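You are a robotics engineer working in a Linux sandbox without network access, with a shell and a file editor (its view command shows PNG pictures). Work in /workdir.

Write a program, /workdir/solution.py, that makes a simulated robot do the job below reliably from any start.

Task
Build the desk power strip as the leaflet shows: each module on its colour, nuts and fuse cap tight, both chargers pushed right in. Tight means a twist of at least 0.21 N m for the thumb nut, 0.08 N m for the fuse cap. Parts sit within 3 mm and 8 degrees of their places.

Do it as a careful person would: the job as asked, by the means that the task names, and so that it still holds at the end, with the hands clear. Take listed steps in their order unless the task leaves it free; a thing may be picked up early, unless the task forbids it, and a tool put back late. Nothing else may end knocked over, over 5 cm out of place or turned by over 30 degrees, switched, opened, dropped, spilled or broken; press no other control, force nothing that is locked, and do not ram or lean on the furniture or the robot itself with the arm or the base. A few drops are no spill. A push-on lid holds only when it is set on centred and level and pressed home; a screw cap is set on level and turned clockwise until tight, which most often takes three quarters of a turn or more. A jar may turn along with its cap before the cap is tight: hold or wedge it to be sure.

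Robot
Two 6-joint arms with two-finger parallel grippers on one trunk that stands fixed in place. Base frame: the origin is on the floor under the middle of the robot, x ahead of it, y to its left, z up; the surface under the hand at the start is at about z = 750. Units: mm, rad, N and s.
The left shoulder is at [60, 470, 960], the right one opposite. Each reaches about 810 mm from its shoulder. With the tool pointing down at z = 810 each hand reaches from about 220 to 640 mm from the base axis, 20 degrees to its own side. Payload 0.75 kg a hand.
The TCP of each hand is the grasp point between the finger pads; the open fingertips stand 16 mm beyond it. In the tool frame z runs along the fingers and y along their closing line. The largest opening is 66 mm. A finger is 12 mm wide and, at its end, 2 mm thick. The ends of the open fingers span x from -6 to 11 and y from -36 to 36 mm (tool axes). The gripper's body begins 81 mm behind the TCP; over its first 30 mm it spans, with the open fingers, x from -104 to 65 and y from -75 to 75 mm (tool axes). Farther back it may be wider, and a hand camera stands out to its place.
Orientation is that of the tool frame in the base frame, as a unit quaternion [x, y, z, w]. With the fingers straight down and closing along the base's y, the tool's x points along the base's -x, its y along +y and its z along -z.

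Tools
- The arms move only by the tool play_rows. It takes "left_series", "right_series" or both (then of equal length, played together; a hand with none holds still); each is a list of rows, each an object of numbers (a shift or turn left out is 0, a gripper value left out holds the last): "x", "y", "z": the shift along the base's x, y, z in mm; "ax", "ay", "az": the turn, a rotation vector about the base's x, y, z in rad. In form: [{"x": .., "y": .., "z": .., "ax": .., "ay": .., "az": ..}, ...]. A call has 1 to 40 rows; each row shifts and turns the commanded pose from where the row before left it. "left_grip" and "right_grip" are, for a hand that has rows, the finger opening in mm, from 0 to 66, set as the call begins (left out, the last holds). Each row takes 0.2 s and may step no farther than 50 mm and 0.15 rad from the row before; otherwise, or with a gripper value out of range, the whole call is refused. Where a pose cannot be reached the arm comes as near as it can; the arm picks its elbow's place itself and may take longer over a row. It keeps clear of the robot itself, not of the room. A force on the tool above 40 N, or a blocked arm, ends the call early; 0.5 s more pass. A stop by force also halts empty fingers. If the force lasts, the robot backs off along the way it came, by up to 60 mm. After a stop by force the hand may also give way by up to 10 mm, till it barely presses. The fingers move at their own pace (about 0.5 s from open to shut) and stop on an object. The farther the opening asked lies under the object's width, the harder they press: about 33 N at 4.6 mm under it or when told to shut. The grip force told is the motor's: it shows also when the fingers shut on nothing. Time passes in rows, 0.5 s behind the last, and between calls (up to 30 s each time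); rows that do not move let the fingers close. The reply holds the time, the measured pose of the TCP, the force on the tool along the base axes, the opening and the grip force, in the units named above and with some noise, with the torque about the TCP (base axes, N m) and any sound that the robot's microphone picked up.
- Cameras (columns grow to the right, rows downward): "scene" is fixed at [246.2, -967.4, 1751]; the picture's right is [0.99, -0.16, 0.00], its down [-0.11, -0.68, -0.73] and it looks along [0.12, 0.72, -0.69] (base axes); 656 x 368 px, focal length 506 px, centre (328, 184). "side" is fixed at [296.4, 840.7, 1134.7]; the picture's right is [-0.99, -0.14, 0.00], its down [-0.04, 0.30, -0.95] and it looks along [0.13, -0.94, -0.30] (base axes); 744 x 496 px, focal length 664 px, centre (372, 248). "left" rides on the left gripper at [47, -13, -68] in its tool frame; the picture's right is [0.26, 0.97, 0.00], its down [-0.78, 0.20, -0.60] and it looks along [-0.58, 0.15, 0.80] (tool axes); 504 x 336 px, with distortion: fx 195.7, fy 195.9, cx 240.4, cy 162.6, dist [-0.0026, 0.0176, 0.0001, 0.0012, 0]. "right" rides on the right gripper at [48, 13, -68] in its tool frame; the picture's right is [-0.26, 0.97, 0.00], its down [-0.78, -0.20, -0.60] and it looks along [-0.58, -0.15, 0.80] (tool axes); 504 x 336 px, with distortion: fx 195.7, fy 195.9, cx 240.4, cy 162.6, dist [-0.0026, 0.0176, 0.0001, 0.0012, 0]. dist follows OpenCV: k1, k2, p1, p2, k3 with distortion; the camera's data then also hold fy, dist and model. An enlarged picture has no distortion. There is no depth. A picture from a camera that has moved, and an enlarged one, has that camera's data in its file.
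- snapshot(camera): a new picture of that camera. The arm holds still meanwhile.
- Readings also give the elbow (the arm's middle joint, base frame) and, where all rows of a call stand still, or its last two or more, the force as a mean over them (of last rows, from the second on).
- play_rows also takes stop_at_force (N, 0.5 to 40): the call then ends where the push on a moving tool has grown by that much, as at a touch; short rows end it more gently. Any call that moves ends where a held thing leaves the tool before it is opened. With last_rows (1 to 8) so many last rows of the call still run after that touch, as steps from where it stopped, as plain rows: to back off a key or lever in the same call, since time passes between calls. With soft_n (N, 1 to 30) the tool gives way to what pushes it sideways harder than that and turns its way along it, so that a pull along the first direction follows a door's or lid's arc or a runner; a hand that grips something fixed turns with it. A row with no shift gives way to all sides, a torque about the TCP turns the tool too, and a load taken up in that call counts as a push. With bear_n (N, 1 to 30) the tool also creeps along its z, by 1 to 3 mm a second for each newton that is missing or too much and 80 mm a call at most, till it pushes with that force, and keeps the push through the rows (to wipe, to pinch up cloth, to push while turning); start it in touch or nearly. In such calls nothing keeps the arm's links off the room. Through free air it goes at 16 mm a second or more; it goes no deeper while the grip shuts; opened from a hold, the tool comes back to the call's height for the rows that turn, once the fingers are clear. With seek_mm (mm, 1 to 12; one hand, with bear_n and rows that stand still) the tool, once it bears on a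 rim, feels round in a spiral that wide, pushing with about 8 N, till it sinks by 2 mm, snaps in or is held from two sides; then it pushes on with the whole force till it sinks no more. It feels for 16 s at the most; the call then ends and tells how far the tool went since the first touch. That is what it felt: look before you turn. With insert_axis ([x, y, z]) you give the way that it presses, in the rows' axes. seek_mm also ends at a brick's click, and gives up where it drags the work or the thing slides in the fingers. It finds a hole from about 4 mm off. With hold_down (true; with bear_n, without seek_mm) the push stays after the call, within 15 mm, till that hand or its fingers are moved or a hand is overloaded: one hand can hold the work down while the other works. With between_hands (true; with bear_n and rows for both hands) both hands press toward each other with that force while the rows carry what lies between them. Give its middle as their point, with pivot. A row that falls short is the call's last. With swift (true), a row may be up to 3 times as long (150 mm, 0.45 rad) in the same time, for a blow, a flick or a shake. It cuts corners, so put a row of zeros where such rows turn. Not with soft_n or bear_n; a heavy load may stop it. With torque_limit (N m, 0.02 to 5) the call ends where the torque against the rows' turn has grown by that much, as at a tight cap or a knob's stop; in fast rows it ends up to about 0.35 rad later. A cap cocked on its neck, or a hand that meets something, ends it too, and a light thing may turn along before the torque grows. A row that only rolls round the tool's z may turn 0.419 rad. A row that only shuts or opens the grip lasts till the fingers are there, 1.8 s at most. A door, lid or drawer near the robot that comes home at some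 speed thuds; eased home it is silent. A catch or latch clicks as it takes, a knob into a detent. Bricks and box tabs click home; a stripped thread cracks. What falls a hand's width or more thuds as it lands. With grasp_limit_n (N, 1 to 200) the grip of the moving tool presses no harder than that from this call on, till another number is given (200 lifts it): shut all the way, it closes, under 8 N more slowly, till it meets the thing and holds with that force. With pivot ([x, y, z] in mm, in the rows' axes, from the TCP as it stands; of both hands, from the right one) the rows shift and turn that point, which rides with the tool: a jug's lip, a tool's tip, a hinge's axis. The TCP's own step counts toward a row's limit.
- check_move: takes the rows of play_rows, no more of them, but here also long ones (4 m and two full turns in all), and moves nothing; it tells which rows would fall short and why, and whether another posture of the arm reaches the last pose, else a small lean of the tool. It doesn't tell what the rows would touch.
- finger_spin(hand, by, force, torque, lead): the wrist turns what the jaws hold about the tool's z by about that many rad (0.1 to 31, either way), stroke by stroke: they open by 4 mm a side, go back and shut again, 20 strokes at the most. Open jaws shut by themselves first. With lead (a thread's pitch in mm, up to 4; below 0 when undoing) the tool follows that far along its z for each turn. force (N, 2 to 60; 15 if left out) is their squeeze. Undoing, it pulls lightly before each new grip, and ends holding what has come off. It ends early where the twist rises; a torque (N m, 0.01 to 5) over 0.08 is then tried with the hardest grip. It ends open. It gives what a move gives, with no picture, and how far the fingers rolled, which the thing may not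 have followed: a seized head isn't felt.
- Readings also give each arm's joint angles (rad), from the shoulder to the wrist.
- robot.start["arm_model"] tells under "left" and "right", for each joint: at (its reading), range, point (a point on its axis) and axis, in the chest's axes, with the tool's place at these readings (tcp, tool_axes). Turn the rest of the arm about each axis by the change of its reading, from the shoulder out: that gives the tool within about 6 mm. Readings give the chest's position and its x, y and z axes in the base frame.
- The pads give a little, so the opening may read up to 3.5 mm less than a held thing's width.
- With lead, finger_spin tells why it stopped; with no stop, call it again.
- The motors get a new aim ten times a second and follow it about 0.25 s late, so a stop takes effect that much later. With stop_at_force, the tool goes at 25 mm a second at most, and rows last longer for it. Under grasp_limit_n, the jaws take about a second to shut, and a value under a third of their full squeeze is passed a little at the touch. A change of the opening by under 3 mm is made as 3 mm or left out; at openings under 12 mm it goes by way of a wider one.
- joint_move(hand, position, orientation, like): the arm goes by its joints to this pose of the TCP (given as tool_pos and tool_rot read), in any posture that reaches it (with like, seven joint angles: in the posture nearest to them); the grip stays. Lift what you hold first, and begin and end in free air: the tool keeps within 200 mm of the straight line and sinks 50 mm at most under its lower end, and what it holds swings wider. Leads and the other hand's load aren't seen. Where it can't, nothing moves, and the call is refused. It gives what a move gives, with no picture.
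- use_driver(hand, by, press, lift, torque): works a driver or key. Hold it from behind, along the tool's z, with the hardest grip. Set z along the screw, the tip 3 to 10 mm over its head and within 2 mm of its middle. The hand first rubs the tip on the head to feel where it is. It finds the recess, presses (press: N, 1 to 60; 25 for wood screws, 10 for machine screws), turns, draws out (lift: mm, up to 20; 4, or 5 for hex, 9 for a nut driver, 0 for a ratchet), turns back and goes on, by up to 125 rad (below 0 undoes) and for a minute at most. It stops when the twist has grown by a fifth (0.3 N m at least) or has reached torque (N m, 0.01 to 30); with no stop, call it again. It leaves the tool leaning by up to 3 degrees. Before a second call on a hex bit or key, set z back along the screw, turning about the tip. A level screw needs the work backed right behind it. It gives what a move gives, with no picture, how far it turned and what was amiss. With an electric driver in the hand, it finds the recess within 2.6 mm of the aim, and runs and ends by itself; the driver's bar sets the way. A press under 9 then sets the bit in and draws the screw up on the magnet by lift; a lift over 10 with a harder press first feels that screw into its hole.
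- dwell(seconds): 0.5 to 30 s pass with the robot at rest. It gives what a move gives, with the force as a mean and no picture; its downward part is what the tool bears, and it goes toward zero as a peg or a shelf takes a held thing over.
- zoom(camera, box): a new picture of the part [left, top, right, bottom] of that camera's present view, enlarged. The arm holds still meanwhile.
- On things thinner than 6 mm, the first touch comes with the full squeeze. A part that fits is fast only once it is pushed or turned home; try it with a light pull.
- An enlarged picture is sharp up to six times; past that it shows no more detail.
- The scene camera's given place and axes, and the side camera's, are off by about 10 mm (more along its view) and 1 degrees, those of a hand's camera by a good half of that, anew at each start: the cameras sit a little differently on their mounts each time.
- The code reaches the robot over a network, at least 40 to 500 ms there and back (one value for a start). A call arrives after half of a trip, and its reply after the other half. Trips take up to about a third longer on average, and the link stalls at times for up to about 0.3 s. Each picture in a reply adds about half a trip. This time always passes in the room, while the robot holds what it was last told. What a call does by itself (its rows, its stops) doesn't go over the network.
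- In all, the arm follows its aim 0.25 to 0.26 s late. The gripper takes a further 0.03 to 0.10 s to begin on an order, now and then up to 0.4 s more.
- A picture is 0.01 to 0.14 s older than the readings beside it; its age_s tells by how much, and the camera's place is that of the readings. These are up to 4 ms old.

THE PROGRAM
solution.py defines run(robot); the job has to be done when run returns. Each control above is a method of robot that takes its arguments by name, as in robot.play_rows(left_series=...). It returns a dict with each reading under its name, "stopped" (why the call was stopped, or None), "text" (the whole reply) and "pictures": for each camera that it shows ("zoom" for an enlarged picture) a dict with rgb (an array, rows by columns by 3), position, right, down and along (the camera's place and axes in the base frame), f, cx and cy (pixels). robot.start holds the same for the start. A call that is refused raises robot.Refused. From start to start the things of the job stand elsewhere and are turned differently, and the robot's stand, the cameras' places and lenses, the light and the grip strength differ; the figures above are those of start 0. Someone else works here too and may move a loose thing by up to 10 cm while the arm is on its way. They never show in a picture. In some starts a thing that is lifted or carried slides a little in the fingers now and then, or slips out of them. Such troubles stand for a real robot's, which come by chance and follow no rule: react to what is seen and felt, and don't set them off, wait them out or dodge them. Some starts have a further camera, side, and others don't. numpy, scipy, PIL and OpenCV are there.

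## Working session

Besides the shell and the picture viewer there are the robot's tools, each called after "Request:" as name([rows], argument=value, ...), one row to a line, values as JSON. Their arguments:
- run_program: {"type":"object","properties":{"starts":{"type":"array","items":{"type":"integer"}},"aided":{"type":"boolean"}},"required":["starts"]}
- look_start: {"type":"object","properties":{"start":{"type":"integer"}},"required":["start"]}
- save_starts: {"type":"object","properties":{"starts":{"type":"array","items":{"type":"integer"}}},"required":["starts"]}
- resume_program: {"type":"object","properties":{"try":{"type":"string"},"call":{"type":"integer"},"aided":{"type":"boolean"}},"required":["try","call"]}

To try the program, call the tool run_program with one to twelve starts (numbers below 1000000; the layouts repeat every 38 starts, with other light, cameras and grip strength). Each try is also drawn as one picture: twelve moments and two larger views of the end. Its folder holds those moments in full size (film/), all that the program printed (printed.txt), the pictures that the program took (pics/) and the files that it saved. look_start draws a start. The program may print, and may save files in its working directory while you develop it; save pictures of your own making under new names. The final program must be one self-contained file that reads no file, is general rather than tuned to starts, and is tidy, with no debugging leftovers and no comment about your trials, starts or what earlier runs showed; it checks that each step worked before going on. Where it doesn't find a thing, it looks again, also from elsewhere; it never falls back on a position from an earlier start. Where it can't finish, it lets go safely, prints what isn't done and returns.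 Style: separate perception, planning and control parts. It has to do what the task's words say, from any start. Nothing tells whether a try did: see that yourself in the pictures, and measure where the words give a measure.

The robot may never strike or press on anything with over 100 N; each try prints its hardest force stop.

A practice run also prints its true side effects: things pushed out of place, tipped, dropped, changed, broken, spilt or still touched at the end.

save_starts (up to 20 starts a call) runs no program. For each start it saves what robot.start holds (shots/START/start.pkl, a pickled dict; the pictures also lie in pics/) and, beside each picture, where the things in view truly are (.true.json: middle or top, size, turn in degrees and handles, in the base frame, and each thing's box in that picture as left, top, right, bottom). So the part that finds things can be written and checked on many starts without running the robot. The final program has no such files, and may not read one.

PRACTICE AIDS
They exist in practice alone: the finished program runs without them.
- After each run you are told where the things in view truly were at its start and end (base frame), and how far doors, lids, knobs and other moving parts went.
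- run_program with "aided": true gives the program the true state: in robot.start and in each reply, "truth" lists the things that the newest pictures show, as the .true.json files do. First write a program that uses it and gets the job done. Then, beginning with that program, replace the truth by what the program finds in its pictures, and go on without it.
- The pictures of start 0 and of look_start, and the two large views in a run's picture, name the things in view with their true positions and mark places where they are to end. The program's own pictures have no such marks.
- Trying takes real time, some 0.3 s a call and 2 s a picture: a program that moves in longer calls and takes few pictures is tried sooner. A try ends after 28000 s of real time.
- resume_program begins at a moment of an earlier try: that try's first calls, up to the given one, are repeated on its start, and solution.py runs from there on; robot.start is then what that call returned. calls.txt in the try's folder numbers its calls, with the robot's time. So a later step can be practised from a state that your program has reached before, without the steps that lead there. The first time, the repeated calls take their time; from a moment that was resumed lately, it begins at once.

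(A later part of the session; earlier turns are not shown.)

Request:
run_program(starts=[52,54,78,81], aided=true)

```text
start 52: the program ran to its end; ended at 2761 s after 1139 calls; force stops 0; side effects: none; picture: runs/033_start52/film.png
truly, at the start (base frame, mm): strip housing middle [544.0, 51.0, 788.0], turned -89.0 degrees; fuse module middle [473.0, 328.0, 780.0], turned -142.0 degrees; switch module middle [360.0, -70.0, 774.0], turned 26.0 degrees; socket module middle [672.0, 352.0, 773.0], turned 95.0 degrees; socket module middle [379.0, 146.0, 773.0], turned -91.0 degrees; charging module middle [548.0, 327.0, 773.0], turned 63.0 degrees; network module middle [518.0, 416.0, 773.0], turned -98.0 degrees; cover frame middle [639.0, 48.0, 762.0], turned -89.0 degrees; fuse middle [523.0, -223.0, 772.0], turned -89.0 degrees; thumb nut middle [443.0, 266.0, 764.0], turned -69.0 degrees; phone charger middle [608.0, -222.0, 785.0], turned -89.0 degrees; thumb nut middle [428.0, -101.0, 764.0], turned -141.0 degrees; phone charger middle [617.0, -341.0, 769.0], turned -66.0 degrees; fuse cap middle [542.0, -303.0, 769.0], turned -61.0 degrees; green parts board middle [509.0, 47.0, 761.0], turned -89.0 degrees
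truly, at the end (base frame, mm): strip housing middle [548.0, 50.0, 788.0], turned -89.0 degrees; fuse module middle [547.0, 187.0, 794.0], turned -89.0 degrees; switch module middle [547.0, 130.0, 788.0], turned 91.0 degrees; socket module middle [549.0, 19.0, 787.0], turned 91.0 degrees; socket module middle [548.0, 74.0, 787.0], turned 91.0 degrees; charging module middle [550.0, -37.0, 787.0], turned -89.0 degrees; network module middle [551.0, -93.0, 787.0], turned 91.0 degrees; cover frame middle [550.0, 46.0, 796.0], turned -89.0 degrees; fuse middle [599.0, 146.0, 759.0], turned -41.0 degrees; thumb nut middle [545.0, 241.0, 810.0], turned -120.0 degrees; phone charger middle [648.0, -40.0, 769.0], turned 84.0 degrees; thumb nut middle [552.0, -148.0, 810.0], turned 58.0 degrees; phone charger middle [550.0, 74.0, 818.0], turned 91.0 degrees; fuse cap middle [547.0, 187.0, 823.0], turned 51.0 degrees; cloth middle [621.0, -686.0, 752.0], its own corners [[490.0, -490.0, 751.0], [540.0, -504.0, 751.0], [844.0, -711.0, 751.0], [831.0, -628.0, 751.0]], 54% lying open
truly, parts that move: spray trigger turns from 0 (shut) to 19 (open) degrees: -0 at the start, -0 to -0 on the way, -0 at the end
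Trying again: the nut has left the right hand.
Trying again: the nut has left the left hand.
Trying again: the nut is not to be found.
Trying again: the nut is not to be found.
Trying again: the nut does not sit right.
Trying again: the nut is not to be found.
Trying again: the nut is not to be found.
SKIP the nut could not be fitted
Trying again: the fuse has left the left hand.
Trying again: the hands find no way to take the fuse to its seat.
Trying again: the hands find no way to take the fuse to its seat.
Trying again: the hands find no way to take the fuse to its seat.
Trying again: the hands find no way to take the fuse to its seat.
Trying again: the hands find no way to take the fuse to its seat.
Trying again: the hands find no way to take the fuse to its seat.
SKIP the fuse could not be fitted
Trying again: the charger has left the right hand.
Trying again: the hands find no way to take the charger to its seat.
Trying again: the hands find no way to take the charger to its seat.
Trying again: the hands find no way to take the charger to its seat.
Trying again: the hands find no way to take the charger to its seat.
Trying again: the hands find no way to take the charger to its seat.
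Trying again: the hands find no way to take the charger to its seat.
SKIP the charger could not be fitted
The power strip is built.
calls 1139 cpu 532

start 54: the program ran to its end; ended at 4958 s after 1764 calls; force stops 1, the hardest at 40 N; side effects: none; picture: runs/033_start54/film.png
truly, at the start (base frame, mm): strip housing middle [579.0, 105.0, 788.0], turned -90.0 degrees; fuse module middle [486.0, 430.0, 780.0], turned -164.0 degrees; switch module middle [419.0, 8.0, 774.0], turned 70.0 degrees; socket module middle [620.0, 463.0, 773.0], turned 48.0 degrees; socket module middle [421.0, 142.0, 773.0], turned -50.0 degrees; charging module middle [636.0, 372.0, 773.0], turned -90.0 degrees; network module middle [551.0, 452.0, 773.0], turned -86.0 degrees; cover frame middle [674.0, 103.0, 762.0], turned -90.0 degrees; fuse middle [556.0, -168.0, 772.0], turned -90.0 degrees; thumb nut middle [428.0, 349.0, 764.0], turned -124.0 degrees; phone charger middle [643.0, -203.0, 777.0], turned 90.0 degrees; thumb nut middle [393.0, -82.0, 764.0], turned 98.0 degrees; phone charger middle [642.0, -244.0, 785.0], turned -90.0 degrees; fuse cap middle [546.0, -276.0, 769.0], turned -168.0 degrees; green parts board middle [544.0, 102.0, 761.0], turned -90.0 degrees
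truly, at the end (base frame, mm): strip housing middle [585.0, 107.0, 788.0], turned -90.0 degrees; fuse module middle [584.0, 244.0, 794.0], turned 89.0 degrees; switch module middle [585.0, 188.0, 788.0], turned 90.0 degrees; socket module middle [586.0, 76.0, 787.0], turned 90.0 degrees; socket module middle [585.0, 132.0, 787.0], turned 90.0 degrees; charging module middle [586.0, 20.0, 787.0], turned 90.0 degrees; network module middle [586.0, -36.0, 787.0], turned 90.0 degrees; cover frame middle [586.0, 104.0, 796.0], turned -89.0 degrees; fuse middle [585.0, 243.0, 820.0], turned 84.0 degrees; thumb nut middle [584.0, 299.0, 810.0], turned -112.0 degrees; phone charger middle [572.0, 15.0, 817.0], turned 51.0 degrees; thumb nut middle [586.0, -91.0, 810.0], turned -13.0 degrees; phone charger middle [586.0, 132.0, 817.0], turned -90.0 degrees; fuse cap middle [584.0, 244.0, 823.0], turned 144.0 degrees; cloth middle [671.0, -636.0, 752.0], its own corners [[540.0, -440.0, 751.0], [590.0, -454.0, 751.0], [894.0, -661.0, 751.0], [881.0, -578.0, 751.0]], 54% lying open
truly, parts that move: spray trigger turns from 0 (shut) to 19 (open) degrees: -0 at the start, -0 to -0 on the way, -0 at the end
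Trying again: the fingers missed the charging module.
Trying again: the fingers missed the charging module.
Trying again: the cover has left the left hand.
Trying again: the nut has left the left hand.
Trying again: the nut has left the left hand.
Trying again: the nut is not to be found.
Trying again: the nut is not to be found.
Trying again: the cap has left the left hand.
Trying again: the charger has left the left hand.
Trying again: the hands find no way to take the charger to its seat.
Trying again: the hands find no way to take the charger to its seat.
Trying again: the charger has left the left hand.
Trying again: the charger is not to be found.
Trying again: the charger is not to be found.
Trying again: the charger is not to be found.
SKIP the charger could not be fitted
The power strip is built.
calls 1764 cpu 1334

start 78: the program ran to its end; ended at 803 s after 435 calls; force stops 0; side effects: none; picture: runs/033_start78/film.png
truly, at the start (base frame, mm): strip housing middle [449.0, -75.0, 788.0], turned -89.0 degrees; fuse module middle [437.0, 188.0, 780.0], turned -14.0 degrees; switch module middle [293.0, -126.0, 774.0], turned -163.0 degrees; socket module middle [482.0, 287.0, 773.0], turned -5.0 degrees; socket module middle [326.0, 71.0, 773.0], turned -81.0 degrees; charging module middle [561.0, 200.0, 773.0], turned -180.0 degrees; network module middle [420.0, 272.0, 773.0], turned -85.0 degrees; cover frame middle [544.0, -77.0, 762.0], turned -89.0 degrees; fuse middle [427.0, -348.0, 772.0], turned -89.0 degrees; thumb nut middle [386.0, 118.0, 764.0], turned -149.0 degrees; phone charger middle [465.0, -364.0, 769.0], turned -23.0 degrees; thumb nut middle [314.0, -203.0, 764.0], turned 175.0 degrees; phone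 charger middle [516.0, -465.0, 769.0], turned -86.0 degrees; fuse cap middle [428.0, -503.0, 763.0], turned -93.0 degrees; green parts board middle [414.0, -79.0, 761.0], turned -89.0 degrees
truly, at the end (base frame, mm): strip housing middle [450.0, -74.0, 788.0], turned -89.0 degrees; fuse module middle [449.0, 62.0, 794.0], turned -89.0 degrees; switch module middle [449.0, 6.0, 788.0], turned 91.0 degrees; socket module middle [450.0, -106.0, 787.0], turned -89.0 degrees; socket module middle [449.0, -50.0, 787.0], turned 90.0 degrees; charging module middle [450.0, -162.0, 800.0], turned 1.0 degrees; network module middle [451.0, -218.0, 787.0], turned 91.0 degrees; cover frame middle [549.0, -76.0, 762.0], turned -88.0 degrees; fuse middle [427.0, -348.0, 772.0], turned -89.0 degrees; thumb nut middle [386.0, 118.0, 764.0], turned -149.0 degrees; phone charger middle [465.0, -364.0, 769.0], turned -28.0 degrees; thumb nut middle [315.0, -202.0, 764.0], turned 175.0 degrees; phone charger middle [516.0, -465.0, 769.0], turned -85.0 degrees; fuse cap middle [428.0, -503.0, 763.0], turned -93.0 degrees; paper ball middle [530.0, 711.0, 766.0], turned -90.0 degrees; spray head middle [766.0, -386.0, 884.0], turned -71.0 degrees
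truly, parts that move: spray trigger turns from 0 (shut) to 19 (open) degrees: -0 at the start, -0 to -0 on the way, -0 at the end
Trying again: the socket module has left the right hand.
Trying again: the charging module has left the right hand.
Trying again: no free way for the right hand.
Trying again: no free way for the right hand.
Trying again: no free way for the right hand.
Trying again: no free way for the right hand.
Trying again: no free way for the right hand.
SKIP the charging module could not be fitted
Trying again: no free way for the right hand.
Trying again: no free way for the right hand.
Trying again: no free way for the right hand.
Trying again: no free way for the right hand.
Trying again: the cover does not go into its seat.
Trying again: no free way for the right hand.
Trying again: no free way for the right hand.
SKIP the cover could not be fitted
Giving up: no free way for the right hand.
Not done: nut, nut, fuse, cap, charger, charger, cover.
calls 435 cpu 135

start 81: the program ran to its end; ended at 5079 s after 1752 calls; force stops 3, the hardest at 54 N; side effects: none; picture: runs/033_start81/film.png
truly, at the start (base frame, mm): strip housing middle [392.0, -76.0, 788.0], turned -90.0 degrees; fuse module middle [394.0, 197.0, 780.0], turned -169.0 degrees; switch module middle [256.0, -160.0, 774.0], turned -39.0 degrees; socket module middle [486.0, 295.0, 773.0], turned -123.0 degrees; socket module middle [328.0, -7.0, 773.0], turned 6.0 degrees; charging module middle [534.0, 227.0, 772.0], turned 82.0 degrees; network module middle [391.0, 279.0, 773.0], turned 88.0 degrees; cover frame middle [487.0, -80.0, 762.0], turned -90.0 degrees; fuse middle [366.0, -349.0, 772.0], turned -90.0 degrees; thumb nut middle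 [258.0, 102.0, 764.0], turned 151.0 degrees; phone charger middle [451.0, -350.0, 785.0], turned -90.0 degrees; thumb nut middle [252.0, -267.0, 764.0], turned -98.0 degrees; phone charger middle [523.0, -447.0, 769.0], turned -14.0 degrees; fuse cap middle [412.0, -473.0, 768.0], turned 141.0 degrees; green parts board middle [357.0, -79.0, 761.0], turned -90.0 degrees; leaflet middle [692.0, -54.0, 883.0], turned -99.0 degrees
truly, at the end (base frame, mm): strip housing middle [394.0, -77.0, 788.0], turned -89.0 degrees; fuse module middle [393.0, 59.0, 794.0], turned 90.0 degrees; switch module middle [394.0, 4.0, 788.0], turned -89.0 degrees; socket module middle [394.0, -58.0, 795.0], turned 91.0 degrees; socket module middle [459.0, -156.0, 778.0], turned 81.0 degrees; charging module middle [240.0, -95.0, 773.0], turned 63.0 degrees; network module middle [394.0, 279.0, 773.0], turned 88.0 degrees; cover frame middle [518.0, -103.0, 762.0], turned -102.0 degrees; fuse middle [393.0, 60.0, 820.0], turned 11.0 degrees; thumb nut middle [392.0, 114.0, 810.0], turned 159.0 degrees; phone charger middle [231.0, -10.0, 769.0], turned 149.0 degrees; thumb nut middle [396.0, -276.0, 810.0], turned -123.0 degrees; phone charger middle [395.0, -31.0, 809.0], turned -89.0 degrees; fuse cap middle [393.0, 59.0, 823.0], turned -170.0 degrees; paper ball middle [480.0, 711.0, 766.0], turned -90.0 degrees; spray head middle [716.0, -386.0, 884.0], turned -71.0 degrees
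Trying again: the socket module has left the right hand.
Trying again: the charging module met something over its seat.
Trying again: the charging module met something over its seat.
Trying again: the socket module is not where it was.
Trying again: the charging module met something over its seat.
Trying again: the housing is not where it was.
Trying again: the socket module is not where it was.
SKIP the charging module could not be fitted
Trying again: the cover does not go into its seat.
Trying again: the cover does not go into its seat.
Trying again: the cover has left the right hand.
Trying again: the hands find no way to take the cover to its seat.
Trying again: the hands find no way to take the cover to its seat.
Trying again: the hands find no way to take the cover to its seat.
Trying again: the hands find no way to take the cover to its seat.
SKIP the cover could not be fitted
Trying again: the nut has left the right hand.
Trying again: the fuse has left the right hand.
Trying again: the cap has left the left hand.
Trying again: the housing is not where it was.
Trying again: the charger does not sit right.
Trying again: the charger is not to be found.
Trying again: the charger does not go into its seat.
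Trying again: the charger does not go into its seat.
Trying again: the charger is not where it was.
Trying again: the charger is not to be found.
SKIP the charger could not be fitted
The power strip is built.
calls 1752 cpu 1404
```

```bash
cd /workdir; ls; wc -l src/*.py
```

```text
dev
dev.txt
pics
runs
shots
solution.py
src
src_032
start0
   125 src/a_geom.py
   153 src/b_shape.py
    83 src/c_arm.py
   274 src/d_kit.py
   285 src/e_vision.py
   160 src/f_rig.py
   320 src/g_find.py
    88 src/h_world.py
   202 src/i_plan.py
    82 src/j_stance.py
   202 src/k_hand.py
   119 src/m_cell.py
    53 src/n_survey.py
   252 src/o_look.py
   100 src/p_handle.py
   277 src/q_fit.py
   127 src/z_run.py
  2902 total
```

```bash
cd /workdir; for s in 52 54 78 81; do echo "=== $s"; grep -E "PRINT|DROP|SKIP|STOP|SEARCH" runs/033_start$s/dev.txt | cut -c1-170 | head -70; done
```

```text
=== 52
282 DROP nut [174.   3.  91.]
283 PRINT Trying again: the nut has left the right hand.
299 DROP nut [-198.   22.  100.]
300 PRINT Trying again: the nut has left the left hand.
309 SEARCH nut
443   STOP stopped in row 28 (right hand): the torque grew by the amount asked; the commanded pose is now the measured on []
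483 SEARCH nut
492 SEARCH nut
502 SEARCH nut
507 SEARCH nut
512 SEARCH nut
520 SEARCH nut
525 SEARCH nut
529 SEARCH nut
534 SEARCH nut
538 PRINT Trying again: the nut is not to be found.
544 SEARCH nut
552 SEARCH nut
557 SEARCH nut
561 SEARCH nut
566 SEARCH nut
574 SEARCH nut
579 SEARCH nut
583 SEARCH nut
588 SEARCH nut
592 PRINT Trying again: the nut is not to be found.
598 SEARCH nut
644 PRINT Trying again: the nut does not sit right.
656 SEARCH nut
660 SEARCH nut
670 SEARCH nut
675 SEARCH nut
684 SEARCH nut
688 SEARCH nut
693 SEARCH nut
697 SEARCH nut
702 SEARCH nut
718 PRINT Trying again: the nut is not to be found.
724 SEARCH nut
728 SEARCH nut
738 SEARCH nut
743 SEARCH nut
752 SEARCH nut
756 SEARCH nut
761 SEARCH nut
765 SEARCH nut
770 SEARCH nut
786 PRINT Trying again: the nut is not to be found.
788 PRINT SKIP the nut could not be fitted
817 DROP fuse [-140.   39.  110.]
818 PRINT Trying again: the fuse has left the left hand.
825 SEARCH fuse
834 SEARCH fuse
850 SEARCH fuse
858 SEARCH fuse
877 SEARCH fuse
889 PRINT Trying again: the hands find no way to take the fuse to its seat.
896 PRINT Trying again: the hands find no way to take the fuse to its seat.
903 PRINT Trying again: the hands find no way to take the fuse to its seat.
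910 PRINT Trying again: the hands find no way to take the fuse to its seat.
917 PRINT Trying again: the hands find no way to take the fuse to its seat.
924 PRINT Trying again: the hands find no way to take the fuse to its seat.
926 PRINT SKIP the fuse could not be fitted
1006   STOP stopped in row 39 (left hand): the torque grew by the amount asked; the commanded pose is now the measured one []
1067   STOP stopped in row 4 (left hand): it sank and bears again, or is held from two sides; the commanded pose is now th []
1068   STOP stopped in row 4 (left hand): it sank and bears again, or is held from two sides; the commanded pose is now th ['heard: snap']
1086 DROP charger [114.  94. 101.]
1087 PRINT Trying again: the charger has left the right hand.
1096 SEARCH charger
1104 PRINT Trying again: the hands find no way to take the charger to its seat.
=== 54
175 PRINT Trying again: the fingers missed the charging module.
220   STOP stopped in row 4 (right hand): it sank and bears again, or is held from two sides; the commanded pose is now t []
223   STOP stopped in row 4 (right hand): it sank and bears again, or is held from two sides; the commanded pose is now t []
242 PRINT Trying again: the fingers missed the charging module.
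274   STOP stopped in row 4 (left hand): it sank and bears again, or is held from two sides; the commanded pose is now th []
275   STOP stopped in row 6 (left hand): the force on the tool passed its limit at 40 N (the readings are from after the  []
301 DROP cover [ -3. 115.  89.]
302 PRINT Trying again: the cover has left the left hand.
358 DROP nut [-8. -7. 87.]
359 PRINT Trying again: the nut has left the left hand.
374 DROP nut [-199.   33.  108.]
375 PRINT Trying again: the nut has left the left hand.
382 SEARCH nut
394 SEARCH nut
399 SEARCH nut
506   STOP stopped in row 7 (left hand): the torque grew by the amount asked; the commanded pose is now the measured one []
535 SEARCH nut
547 SEARCH nut
553 SEARCH nut
570 SEARCH nut
578 SEARCH nut
586 SEARCH nut
596 SEARCH nut
601 SEARCH nut
614 SEARCH nut
618 PRINT Trying again: the nut is not to be found.
624 SEARCH nut
632 SEARCH nut
637 SEARCH nut
654 SEARCH nut
662 SEARCH nut
670 SEARCH nut
675 SEARCH nut
679 SEARCH nut
696 SEARCH nut
700 PRINT Trying again: the nut is not to be found.
706 SEARCH nut
714 SEARCH nut
719 SEARCH nut
736 SEARCH nut
744 SEARCH nut
1015   STOP stopped in row 5 (right hand): the torque grew by the amount asked; the commanded pose is now the measured one []
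1080   STOP stopped in row 4 (left hand): it sank and bears again, or is held from two sides; the commanded pose is now th []
1125 DROP cap [-79.  13. 153.]
1126   STOP  ['heard: thud']
1126 PRINT Trying again: the cap has left the left hand.
1135 SEARCH cap
1244   STOP stopped in row 40 (left hand): the torque grew by the amount asked; the commanded pose is now the measured one []
1308 DROP charger [  6. -54. 105.]
1309 PRINT Trying again: the charger has left the left hand.
1318 PRINT Trying again: the hands find no way to take the charger to its seat.
1370   STOP stopped in row 4 (left hand): it sank and bears again, or is held from two sides; the commanded pose is now th []
1371   STOP stopped in row 4 (left hand): it sank and bears again, or is held from two sides; the commanded pose is now th ['heard: snap']
1381 PRINT Trying again: the hands find no way to take the charger to its seat.
1387 SEARCH charger
1448 DROP charger [ 22.  21. 140.]
1449 PRINT Trying again: the charger has left the left hand.
1456 SEARCH charger
1471 SEARCH charger
1491 SEARCH charger
1506 SEARCH charger
1523 SEARCH charger
1529 SEARCH charger
1539 SEARCH charger
1544 SEARCH charger
1561 SEARCH charger
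1565 PRINT Trying again: the charger is not to be found.
1571 SEARCH charger
1580 SEARCH charger
1588 SEARCH charger
=== 78
62   STOP stopped in row 4 (left hand): it sank and bears again, or is held from two sides; the commanded pose is now th []
91   STOP stopped in row 4 (right hand): it sank and bears again, or is held from two sides; the commanded pose is now t []
94   STOP stopped in row 4 (right hand): it sank and bears again, or is held from two sides; the commanded pose is now t []
113 DROP socket module [-68.   5. 112.]
114 PRINT Trying again: the socket module has left the right hand.
199 DROP charging module [ 69.  27. 165.]
200   STOP  ['heard: thud']
200 PRINT Trying again: the charging module has left the right hand.
245   STOP stopped in row 4 (right hand): it sank and bears again, or is held from two sides; the commanded pose is now t []
256 SEARCH socket module
266 SEARCH socket module
322 SEARCH charging module
334 SEARCH charging module
334 PRINT Trying again: no free way for the right hand.
336 PRINT Trying again: no free way for the right hand.
338 PRINT Trying again: no free way for the right hand.
340 PRINT Trying again: no free way for the right hand.
342 PRINT Trying again: no free way for the right hand.
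344 PRINT SKIP the charging module could not be fitted
345 PRINT Trying again: no free way for the right hand.
348 PRINT Trying again: no free way for the right hand.
351 PRINT Trying again: no free way for the right hand.
366 PRINT Trying again: no free way for the right hand.
418 PRINT Trying again: the cover does not go into its seat.
423 PRINT Trying again: no free way for the right hand.
425 PRINT Trying again: no free way for the right hand.
427 PRINT SKIP the cover could not be fitted
427 PRINT Giving up: no free way for the right hand.
435 PRINT Not done: nut, nut, fuse, cap, charger, charger, cover.
=== 81
107 DROP socket module [ 21.  32. 116.]
108 PRINT Trying again: the socket module has left the right hand.
177   STOP stopped in row 6 (right hand): the force on the tool passed its limit at 54 N (the readings are from after the []
177 PRINT Trying again: the charging module met something over its seat.
184   STOP stopped in row 9 (right hand): the force on the tool passed its limit at 49 N (the readings are from after the []
184 PRINT Trying again: the charging module met something over its seat.
197 SEARCH socket module
205 SEARCH socket module
223 SEARCH socket module
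233 SEARCH socket module
250 SEARCH socket module
264 SEARCH socket module
282 SEARCH socket module
298 SEARCH socket module
316 PRINT Trying again: the socket module is not where it was.
341   STOP stopped in row 7 (right hand): the force on the tool passed its limit at 40 N (the readings are from after the []
341 PRINT Trying again: the charging module met something over its seat.
346 PRINT Trying again: the housing is not where it was.
367 SEARCH socket module
383 SEARCH socket module
396 SEARCH socket module
409 SEARCH socket module
428 SEARCH socket module
443 PRINT Trying again: the socket module is not where it was.
446 PRINT SKIP the charging module could not be fitted
512 PRINT Trying again: the cover does not go into its seat.
568 PRINT Trying again: the cover does not go into its seat.
613   STOP stopped in row 5 (right hand): the held thing left the tool; the commanded pose is now the measured one []
613 PRINT Trying again: the cover has left the right hand.
614   STOP stopped in row 1 (right hand): the held thing left the tool; the commanded pose is now the measured one []
622 PRINT Trying again: the hands find no way to take the cover to its seat.
630 PRINT Trying again: the hands find no way to take the cover to its seat.
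638 PRINT Trying again: the hands find no way to take the cover to its seat.
646 PRINT Trying again: the hands find no way to take the cover to its seat.
648 PRINT SKIP the cover could not be fitted
674   STOP stopped in row 4 (left hand): it sank and bears again, or is held from two sides; the commanded pose is now th []
718   STOP stopped in row 16 (left hand): the torque grew by the amount asked; the commanded pose is now the measured one []
772   STOP stopped in row 15 (left hand): the torque grew by the amount asked; the commanded pose is now the measured one []
803 DROP nut [185. -65.  71.]
804 PRINT Trying again: the nut has left the right hand.
907   STOP stopped in row 11 (right hand): the torque grew by the amount asked; the commanded pose is now the measured on []
939 DROP fuse [-122.   38.  145.]
940 PRINT Trying again: the fuse has left the right hand.
1003 SEARCH cap
1043 DROP cap [-86.  96. 157.]
1044   STOP  ['heard: thud']
1044 PRINT Trying again: the cap has left the left hand.
1053 SEARCH cap
1073 SEARCH cap
1089 SEARCH cap
1173   STOP stopped in row 40 (left hand): the torque grew by the amount asked; the commanded pose is now the measured one []
1232   STOP stopped in row 4 (left hand): it sank and bears again, or is held from two sides; the commanded pose is now th []
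1239 PRINT Trying again: the housing is not where it was.
1263   STOP  ['heard: snap']
1275 PRINT Trying again: the charger does not sit right.
1288 SEARCH charger
1306 SEARCH charger
1324 SEARCH charger
1342 SEARCH charger
1361 SEARCH charger
1379 SEARCH charger
1396 SEARCH charger
1412 SEARCH charger
1421 SEARCH charger
1439 PRINT Trying again: the charger is not to be found.
1506 PRINT Trying again: the charger does not go into its seat.
1563 PRINT Trying again: the charger does not go into its seat.
1577 SEARCH charger
1597 PRINT Trying again: the charger is not where it was.
1605 SEARCH charger
```

```bash
cd /workdir; cat src/z_run.py src/p_handle.py src/m_cell.py src/h_world.py
```

```text
# ======================================================================================
# The job.
# ======================================================================================

LEAFLET_STEPS = (tuple(POCKETS), ("cover",), ("nut",), ("fuse",), ("cap",), ("charger",))
MOST_TROUBLES = 14


def is_done(part):
    return part.seat is not None and part.sure and (part.tight or part.kind not in THREADS)


def due(cell):
    """The first of the leaflet's steps that isn't done and the parts that it lacks, or None."""
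    for kinds in LEAFLET_STEPS:
        parts = [part for part in cell.parts if part.kind in kinds and not is_done(part)]
        if parts:
            return kinds, parts
    return None


def plan_for(cell, part, margins):
    hand = cell.holder(part)
    things = cell.things(cell.board, part)
    held = hand and (hand.side, Grasp(inverse(hand.grip), hand.width))
    return Route(part, held, cell.seat_poses(part.kind), laying_places(part.kind, cell.board.pose, things),
                 things + [cell.board.body] + cell.room(), margins).plan()


def next_move(cell, parts):
    """The first of the parts for which there is a way to a seat, and the first step of that way."""
    for margins, part in itertools.product(MARGINS, parts):
        steps = part.sure and plan_for(cell, part, margins)
        if steps:
            return part, steps[0]
    parts[0].sure = False
    raise Trouble(f"the hands find no way to take the {parts[0].kind} to its seat")


def advance(cell, parts):
    """Does the next thing that it takes to fit these parts."""
    carrier = next((hand for hand in cell.hands.values() if hand.load), None)
    if carrier and not carrier.load.sure:
        return set_down(cell, carrier)
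    if not cell.housing.sure:
        return relocate_long(cell, cell.housing)
    for part in parts:
        if part.seat is not None:
            return Screwing(cell, part).run() if part.sure else confirm(cell, part)
    if carrier and carrier.load not in parts:
        return set_down(cell, carrier)
    parts = [carrier.load] if carrier else parts
    if not parts[0].sure:
        return locate(cell, parts[0])
    part, step = next_move(cell, parts)
    hand = cell.hands[step.side]
    if step.action == "pass":
        return hand_over(cell, cell.other(hand), step)
    cell.park(cell.other(hand))
    if step.action == "pick":
        return pick(cell, hand, part, step)
    if step.action == "lay":
        return lay(cell, hand, step)
    return Insertion(cell, hand, step).run()


def recover(cell):
    for _ in range(3):
        try:
            return come_free(cell)
        except Trouble as trouble:
            print(f"While coming free: {trouble}.")


def take_heed(cell, parts, again):
    """After trouble: another part goes first, a load is taken anew if it goes on, and a bare fuse is checked."""
    cell.parts.remove(parts[0])
    cell.parts.append(parts[0])
    for part in cell.parts:
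        bare = part.kind == "fuse" and parts[0].kind == "cap" and parts[0].seat is None
        if bare or again and cell.holder(part):
            part.sure = False


def build(cell):
    """Works through the leaflet's steps, trying again after trouble."""
    troubles, moves, troubled = collections.Counter(), collections.Counter(), False
    while step := due(cell):
        kinds, parts = step
        moves[kinds] += 1
        if troubles[kinds] > MOST_TROUBLES or moves[kinds] > 50 + 12 * len(kinds):
            raise Trouble(f"the {parts[0].kind} could not be fitted")
        try:
            advance(cell, parts)
            troubled = False
        except Trouble as trouble:
            print(f"Trying again: {trouble}.")
            troubles[kinds] += 1
            take_heed(cell, parts, troubled)
            troubled = True
            recover(cell)


def wind_up(cell):
    """Puts down whatever is still held and takes the hands out of the way."""
    recover(cell)
    for hand in sorted(cell.hands.values(), key=lambda hand: hand.load is not None):
        try:
            if hand.load:
                set_down(cell, hand)
            cell.park(hand)
        except Trouble as trouble:
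            print(f"While winding up: {trouble}.")


def run(robot):
    cell = Cell(robot)
    try:
        take_stock(cell, survey(cell))
        build(cell)
    except Trouble as trouble:
        print(f"Giving up: {trouble}.")
    wind_up(cell)
    left = [part.kind for part in cell.parts if not is_done(part)] if cell.parts else KIT
    print(f"Not done: {', '.join(left)}." if left else "The power strip is built.")


# ======================================================================================
# Handling: picking a part up, laying it down, and passing it to the other hand.
# ======================================================================================

def pick(cell, hand, part, step):
    """Picks a part up, unless it turns out to lie so differently that a new plan is needed."""
    grasp, part.pose = step.grasp, step.pose
    hand.set_opening(grasp.width + step.spare)
    cell.travel(hand, shifted(part.pose @ grasp.tool, HOVER * EZ))
    for height in (20, 8):
        sight_loose(cell, hand, part, grasp)
        moved = difference(part.pose @ grasp.tool, step.pose @ grasp.tool)
        if norm(moved[:3]) > 6 or norm(moved[3:]) > 0.15:
            hand.rise(25 - height)
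            return
        hand.glide(shifted(part.pose @ grasp.tool, height * EZ), 10)
    stopped = hand.arrive(part.pose @ grasp.tool, 2.8)
    if stopped or difference(hand.pose, part.pose @ grasp.tool)[2] > 4 or not hand.shut_on(grasp.width):
        part.sure = False
        raise Trouble(f"the fingers missed the {part.kind}")
    hand.take_load(part, grasp.width)
    hand.glide(shifted(hand.pose, 14 * EZ), 7, touching=True)
    hand.rise(HOVER - 14)
    sight_load(cell, hand)


def let_go(hand, spare):
    """Opens the jaws round the load and lifts them off it."""
    part = hand.give_up_load()
    hand.set_opening(hand.width + spare, 3)
    hand.glide(shifted(hand.pose, 14 * EZ), 7)
    hand.rise(HOVER - 14)
    return part


def lay(cell, hand, step):
    """Lays the load on the board."""
    cell.travel(hand, shifted(step.pose, 30 * EZ) @ inverse(hand.grip))
    sight_load(cell, hand)
    for height in (14, 5, -1.5):
        hand.glide(shifted(step.pose, height * EZ) @ inverse(hand.grip), 6, touching=height < 0)
    part = let_go(hand, step.spare)
    part.pose = pose(np.r_[part.pose[:2, 3], step.pose[2, 3]], step.pose[:3, :3])


def hand_over(cell, giver, step):
    """Passes the load to the other hand, which closes in on it by its own camera."""
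    taker, part, grasp = cell.other(giver), giver.load, step.grasp
    taker.set_opening(grasp.width + step.spare)
    cell.travel(giver, step.pose @ inverse(giver.grip))
    sight_load(cell, giver)
    seen = giver.pose @ giver.grip
    cell.travel(taker, seen @ grasp.tool @ pose(-HOVER * EZ))
    for back in (22, 9, 0):
        view = cell.picture(taker.side, around(apply(seen, part.shape.centre), part.shape.radius + 15))
        fit = track(part.shape, seen, [view], (2, 2, 2, 0.03, 0.03, 0.03), 9, 0.0, axes=view.pose[:3, :3])
        if fit.support < SEEN:
            raise Trouble(f"the {taker.side} hand does not see the {part.kind} in the other")
        seen = unspun(part.kind, fit.pose, seen)
        taker.arrive(seen @ grasp.tool @ pose(-back * EZ), 2.5 + back)
    giver.stand(1)
    if not taker.shut_on(grasp.width):
        raise Trouble(f"the {taker.side} hand missed the {part.kind}")
    giver.give_up_load().pose = seen
    taker.take_load(part, grasp.width)
    giver.set_opening(giver.width + step.spare, 3)
    giver.glide(giver.pose @ pose(-HOVER * EZ), 10)
    cell.park(giver)
    sight_load(cell, taker)


def set_down(cell, hand):
    """Puts down a load however it sits in the fingers."""
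    part = hand.load
    things = cell.things(cell.board, part)
    cell.park(cell.other(hand))
    if part.kind == "cover":
        goals = [cell.board.pose @ pose(ON_BOARD["cover"]) @ spin @ inverse(hand.grip) for spin in symmetries("cover")]
    else:
        goals = [ahead_of(hand.side, spot) @ pose(12 * EZ, leaned(0, lean, 0))
                 for lean in (0, 25) for spot in free_spots(cell.board.pose, things)]
    hovers = [shifted(goal, HOVER * EZ) for goal in goals]
    cell.travel(hand, next((T for T in hovers if strain(hand.side, T) < np.inf), hovers[0]))
    hand.press(16, 2)
    let_go(hand, 12).sure = False


def come_free(cell):
    """After trouble: an empty hand opens, and both draw back from whatever they are near."""
    for hand in sorted(cell.hands.values(), key=lambda hand: hand.load is not None):
        other = cell.other(hand)
        hand.stand(2)
        if not hand.load and hand.opening > 2 and hand.reading("grip_force") > 5:
            hand.set_opening(hand.opening + 9, 3)
        if clearance(hand.bodies(), other.bodies()) < 15:
            hand.glide(drawn_in(hand.side, hand.pose @ pose(-HOVER * EZ), 2.0), 10)
        if hand.lowest() < BOARD_Z + 98:
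            hand.rise(BOARD_Z + 105 - hand.lowest())


# ======================================================================================
# The work cell: both hands, the cameras, and what is known of the room.
# ======================================================================================

class Cell:
    def __init__(self, robot):
        self.link = Link(robot)
        self.rig = Rig(robot.start)
        self.hands = {side: Hand(side, self.link, self.rig) for side in SIDES}
        self.fixed_cameras = [name for name in ("scene", "side") if name in robot.start["pictures"]]
        self.first_views = [self.rig.view(picture, name, robot.start)
                            for name, picture in robot.start["pictures"].items() if name in Rig.BLOCKS]
        self.frames = {view.camera: view for view in self.first_views}
        self.board, self.housing, self.leaflet = Part("board"), Part("housing"), Part("leaflet")
        self.parts, self.pockets = [], {}
        self.explored = False

    def other(self, hand):
        return self.hands[OTHER[hand.side]]

    def nearer_hand(self, point):
        """The hand that is nearer to a point, unless only the other is empty."""
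        return min(self.hands.values(), key=lambda hand: (hand.load is not None, norm(SHOULDER[hand.side] - point)))

    def fitted(self):
        return [part for part in self.parts if part.seat is not None]

    def free_seats(self, kind):
        """The places along the housing that still lack a part of this kind."""
        mate = FITTINGS[kind].mate
        xs = [0.0] if kind == "cover" else [-STUD_X, STUD_X] if kind == "nut" else self.pockets[mate or kind]
        return [x for x in xs if not any(part.kind == kind and abs(part.seat[0] - x) < 10 for part in self.fitted())]

    def seat_poses(self, kind):
        """The poses in which the hands leave a part of this kind in its free seats."""
        return [self.housing.pose @ pose((x, 0, FITTINGS[kind].left)) for x in self.free_seats(kind)]

    def settle(self, part, x, height):
        """Notes that a part has gone into its seat at this place along the housing, and a screw part how far."""
        fitting = FITTINGS[part.kind]
        height = np.clip(height, fitting.rest, fitting.left) if part.kind in THREADS else fitting.rest
        part.seat, part.sure = np.array([x, 0, height]), True
        self.move_housing(self.housing.pose)

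    def unseat(self, part):
        """Notes that a part is not where its seat was thought to be."""
        part.seat, part.sure, part.tight, self.housing.sure = None, False, False, False

    def strip(self, *but):
        """The housing with what is fitted to it, as one shape."""
        shape = Shape()
        shape.join(self.housing.shape, np.zeros(3))
        for part in self.fitted():
            if part not in but:
                shape.join(part.shape, part.seat)
        return shape

    def move_housing(self, T):
        self.housing.pose = flat_pose(T[0, 3], T[1, 3], BOARD_Z, yaw_of(T))
        for part in self.fitted():
            part.pose = self.housing.pose @ pose(part.seat)

    def holder(self, part):
        return next((hand for hand in self.hands.values() if hand.load is part), None)

    def things(self, *but):
        """The bodies of the kit where they are, but for these parts."""
        for hand in self.hands.values():
            if hand.load:
                hand.load.pose = hand.pose @ hand.grip
        return [part.body for part in [self.board, self.housing, self.leaflet] + self.parts
                if part.pose is not None and part not in but]

    def room(self):
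        """What the hands must keep clear of besides the kit and the arms."""
        shapes = [TABLE, BACKDROP] + [LEAFLET] * (self.leaflet.pose is None) + [UNEXPLORED] * (not self.explored)
        return [(shape, self.board.pose) for shape in shapes] + [TRUNK]

    def obstacles(self, hand, *but):
        other = self.other(hand)
        return (self.room() + self.things(hand.load, *but) + [FEET[other.side]]
                + arm_bodies(other.side, other.joints, other.opening))

    def travel(self, hand, goal, **options):
        """Takes a hand through free air to a pose."""
        way = free_way(hand.side, hand.joints, joints_for(hand.side, goal), hand.bodies, self.obstacles(hand))
        if way is None:
            raise Trouble(f"no free way for the {hand.side} hand")
        stopped = hand.follow(way, 30.0 if hand.load else 42.0, **options)
        if stopped:
            raise Trouble(f"the {hand.side} hand was stopped on its way: {stopped}")

    def park(self, hand):
        """Takes a hand out of the other's way."""
        goal = pose((340, OUTWARD[hand.side] * 490, 1010), DOWN)
        if norm(hand.pose[:3, 3] - goal[:3, 3]) > 30:
            self.travel(hand, goal)

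    def picture(self, camera, points=None):
        """A new view from a camera: the whole of it, or enlarged to take in the points."""
        if points is None:
            picture = self.link.call("snapshot", camera=camera)["pictures"][camera]
        else:
            frame = copy.copy(self.frames[camera])
            if camera in SIDES:
                frame.pose = self.hands[camera].pose @ self.rig.mount(camera)
            else:
                self.rig.place(frame)
            pixels = np.clip(frame.project(points), 0, frame.size)
            size = frame.size * np.clip((np.ptp(pixels, axis=0) / frame.size).max(), 1 / 6, 1)
            corner = np.clip((pixels.min(0) + pixels.max(0) - size) / 2, 0, frame.size - size)
            box = [int(edge) for edge in np.r_[corner, corner + size]]
            picture = self.link.call("zoom", camera=camera, box=box)["pictures"]["zoom"]
        view = self.rig.view(picture, camera, self.link.readings)
        if camera in SIDES:
            self.hands[camera].read_joints = view.joints[camera]
        return view


# ======================================================================================
# Planning: the things in the room, and free ways between them.
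# ======================================================================================

class Part:
    """A thing of the kit: where it was last seen, whether that is sure, and its seat once it is fitted."""

    def __init__(self, kind, T=None):
        self.kind, self.shape = kind, SHAPES[kind]
        self.pose, self.sure, self.seat, self.tight, self.jammed = T, False, None, False, False

    @property
    def body(self):
        return self.shape, self.pose

    @property
    def middle(self):
        return apply(self.pose, self.shape.centre)


def slab(*corners):
    """The solid between two heights, each given as (z, least x, most x, least y, most y)."""
    shape = Shape(grain=4000.0)
    shape.solid([(x, y, z) for z, *ends in corners for x in ends[:2] for y in ends[2:]])
    return shape


# In the board's frame: the table, the room left to the leaflet and to what stands beside it,
# and the room in which the loose parts lie.
TABLE = slab((-100, -1500, 1500, -190, 900), (-6, -1500, 1500, -190, 900))
LEAFLET = slab((-6, -300, 200, 215, 900), (270, -300, 200, 345, 900))
BACKDROP = slab((-6, -1500, 1500, 315, 900), (400, -1500, 1500, 315, 900))
UNEXPLORED = slab((-6, -560, 560, -190, 300), (75, -560, 560, -190, 300))


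def clearance(bodies, obstacles, enough=20.0):
    """How near the bodies come to the obstacles, up to enough. Coarse bodies count as thicker."""
    least = enough
    for obstacle, place in obstacles:
        back = inverse(place)
        for shape, T in bodies:
            within, thicker = back @ T, max(0.0, 0.5 * shape.grain - 4.5)
            outside = np.maximum(np.abs(apply(within, shape.centre) - obstacle.centre) - obstacle.half, 0)
            if norm(outside) - shape.radius - thicker < least:
                least = obstacle.gap(apply(within, shape.skin), least + thicker) - thicker
    return least


def between(a, b, step=10.0, angle=0.06):
    """Poses on the straight way from a (left out) to b."""
    way = difference(b, a)
    count = max(1, math.ceil(norm(way[:3]) / step), math.ceil(norm(way[3:]) / angle))
    return [nudged(a, way * k / count) for k in range(1, count + 1)]


def joint_line(a, b):
    """Joint angles on the way from a (left out) to b, in steps that move the gripper by little."""
    count = max(1, math.ceil(norm((b - a) * (600, 600, 400, 200, 220, 130)) / 22))
    return [a + (b - a) * k / count for k in range(1, count + 1)]


def free_way(side, start, goal, bodies_at, obstacles):
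    """Joint angles from start to goal along which the arm and its load keep clear, or None."""
    ends = [(q, clearance(bodies_at(q), obstacles, 22.0)) for q in (start, goal)]
    tools = [forward(side, q) for q in (start, goal)]

    def needed(q):
        here = forward(side, q)
        away = [np.abs(difference(here, tool)) @ (1, 1, 1, 60, 60, 60) for tool in tools]
        return min(18.0, *(room - 1.5 + 0.12 * way for (_, room), way in zip(ends, away)))

    def raised(tool, lift):
        return joints_for(side, drawn_in(side, shifted(tool, lift * EZ)))

    routes = [[]] + [[raised(tool, lift) for tool in tools] for lift in (40, 90, 160)]
    chance = np.random.default_rng(0)
    for _ in range(40):
        shifts = chance.normal((-60, 0, 100), (70, 80, 50), (2, 3))
        routes.append([joints_for(side, drawn_in(side, shifted(tool, by))) for tool, by in zip(tools, shifts)])
    for route in routes:
        corners = [start] + route + [goal]
        way = [q for a, b in zip(corners, corners[1:]) for q in joint_line(a, b)]
        if all(((q > JOINT_LOW) & (q < JOINT_HIGH)).all() for q in route) and all(
                clearance(bodies_at(q), obstacles, 20.0) >= needed(q) for q in way):
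            return way
    return None
```

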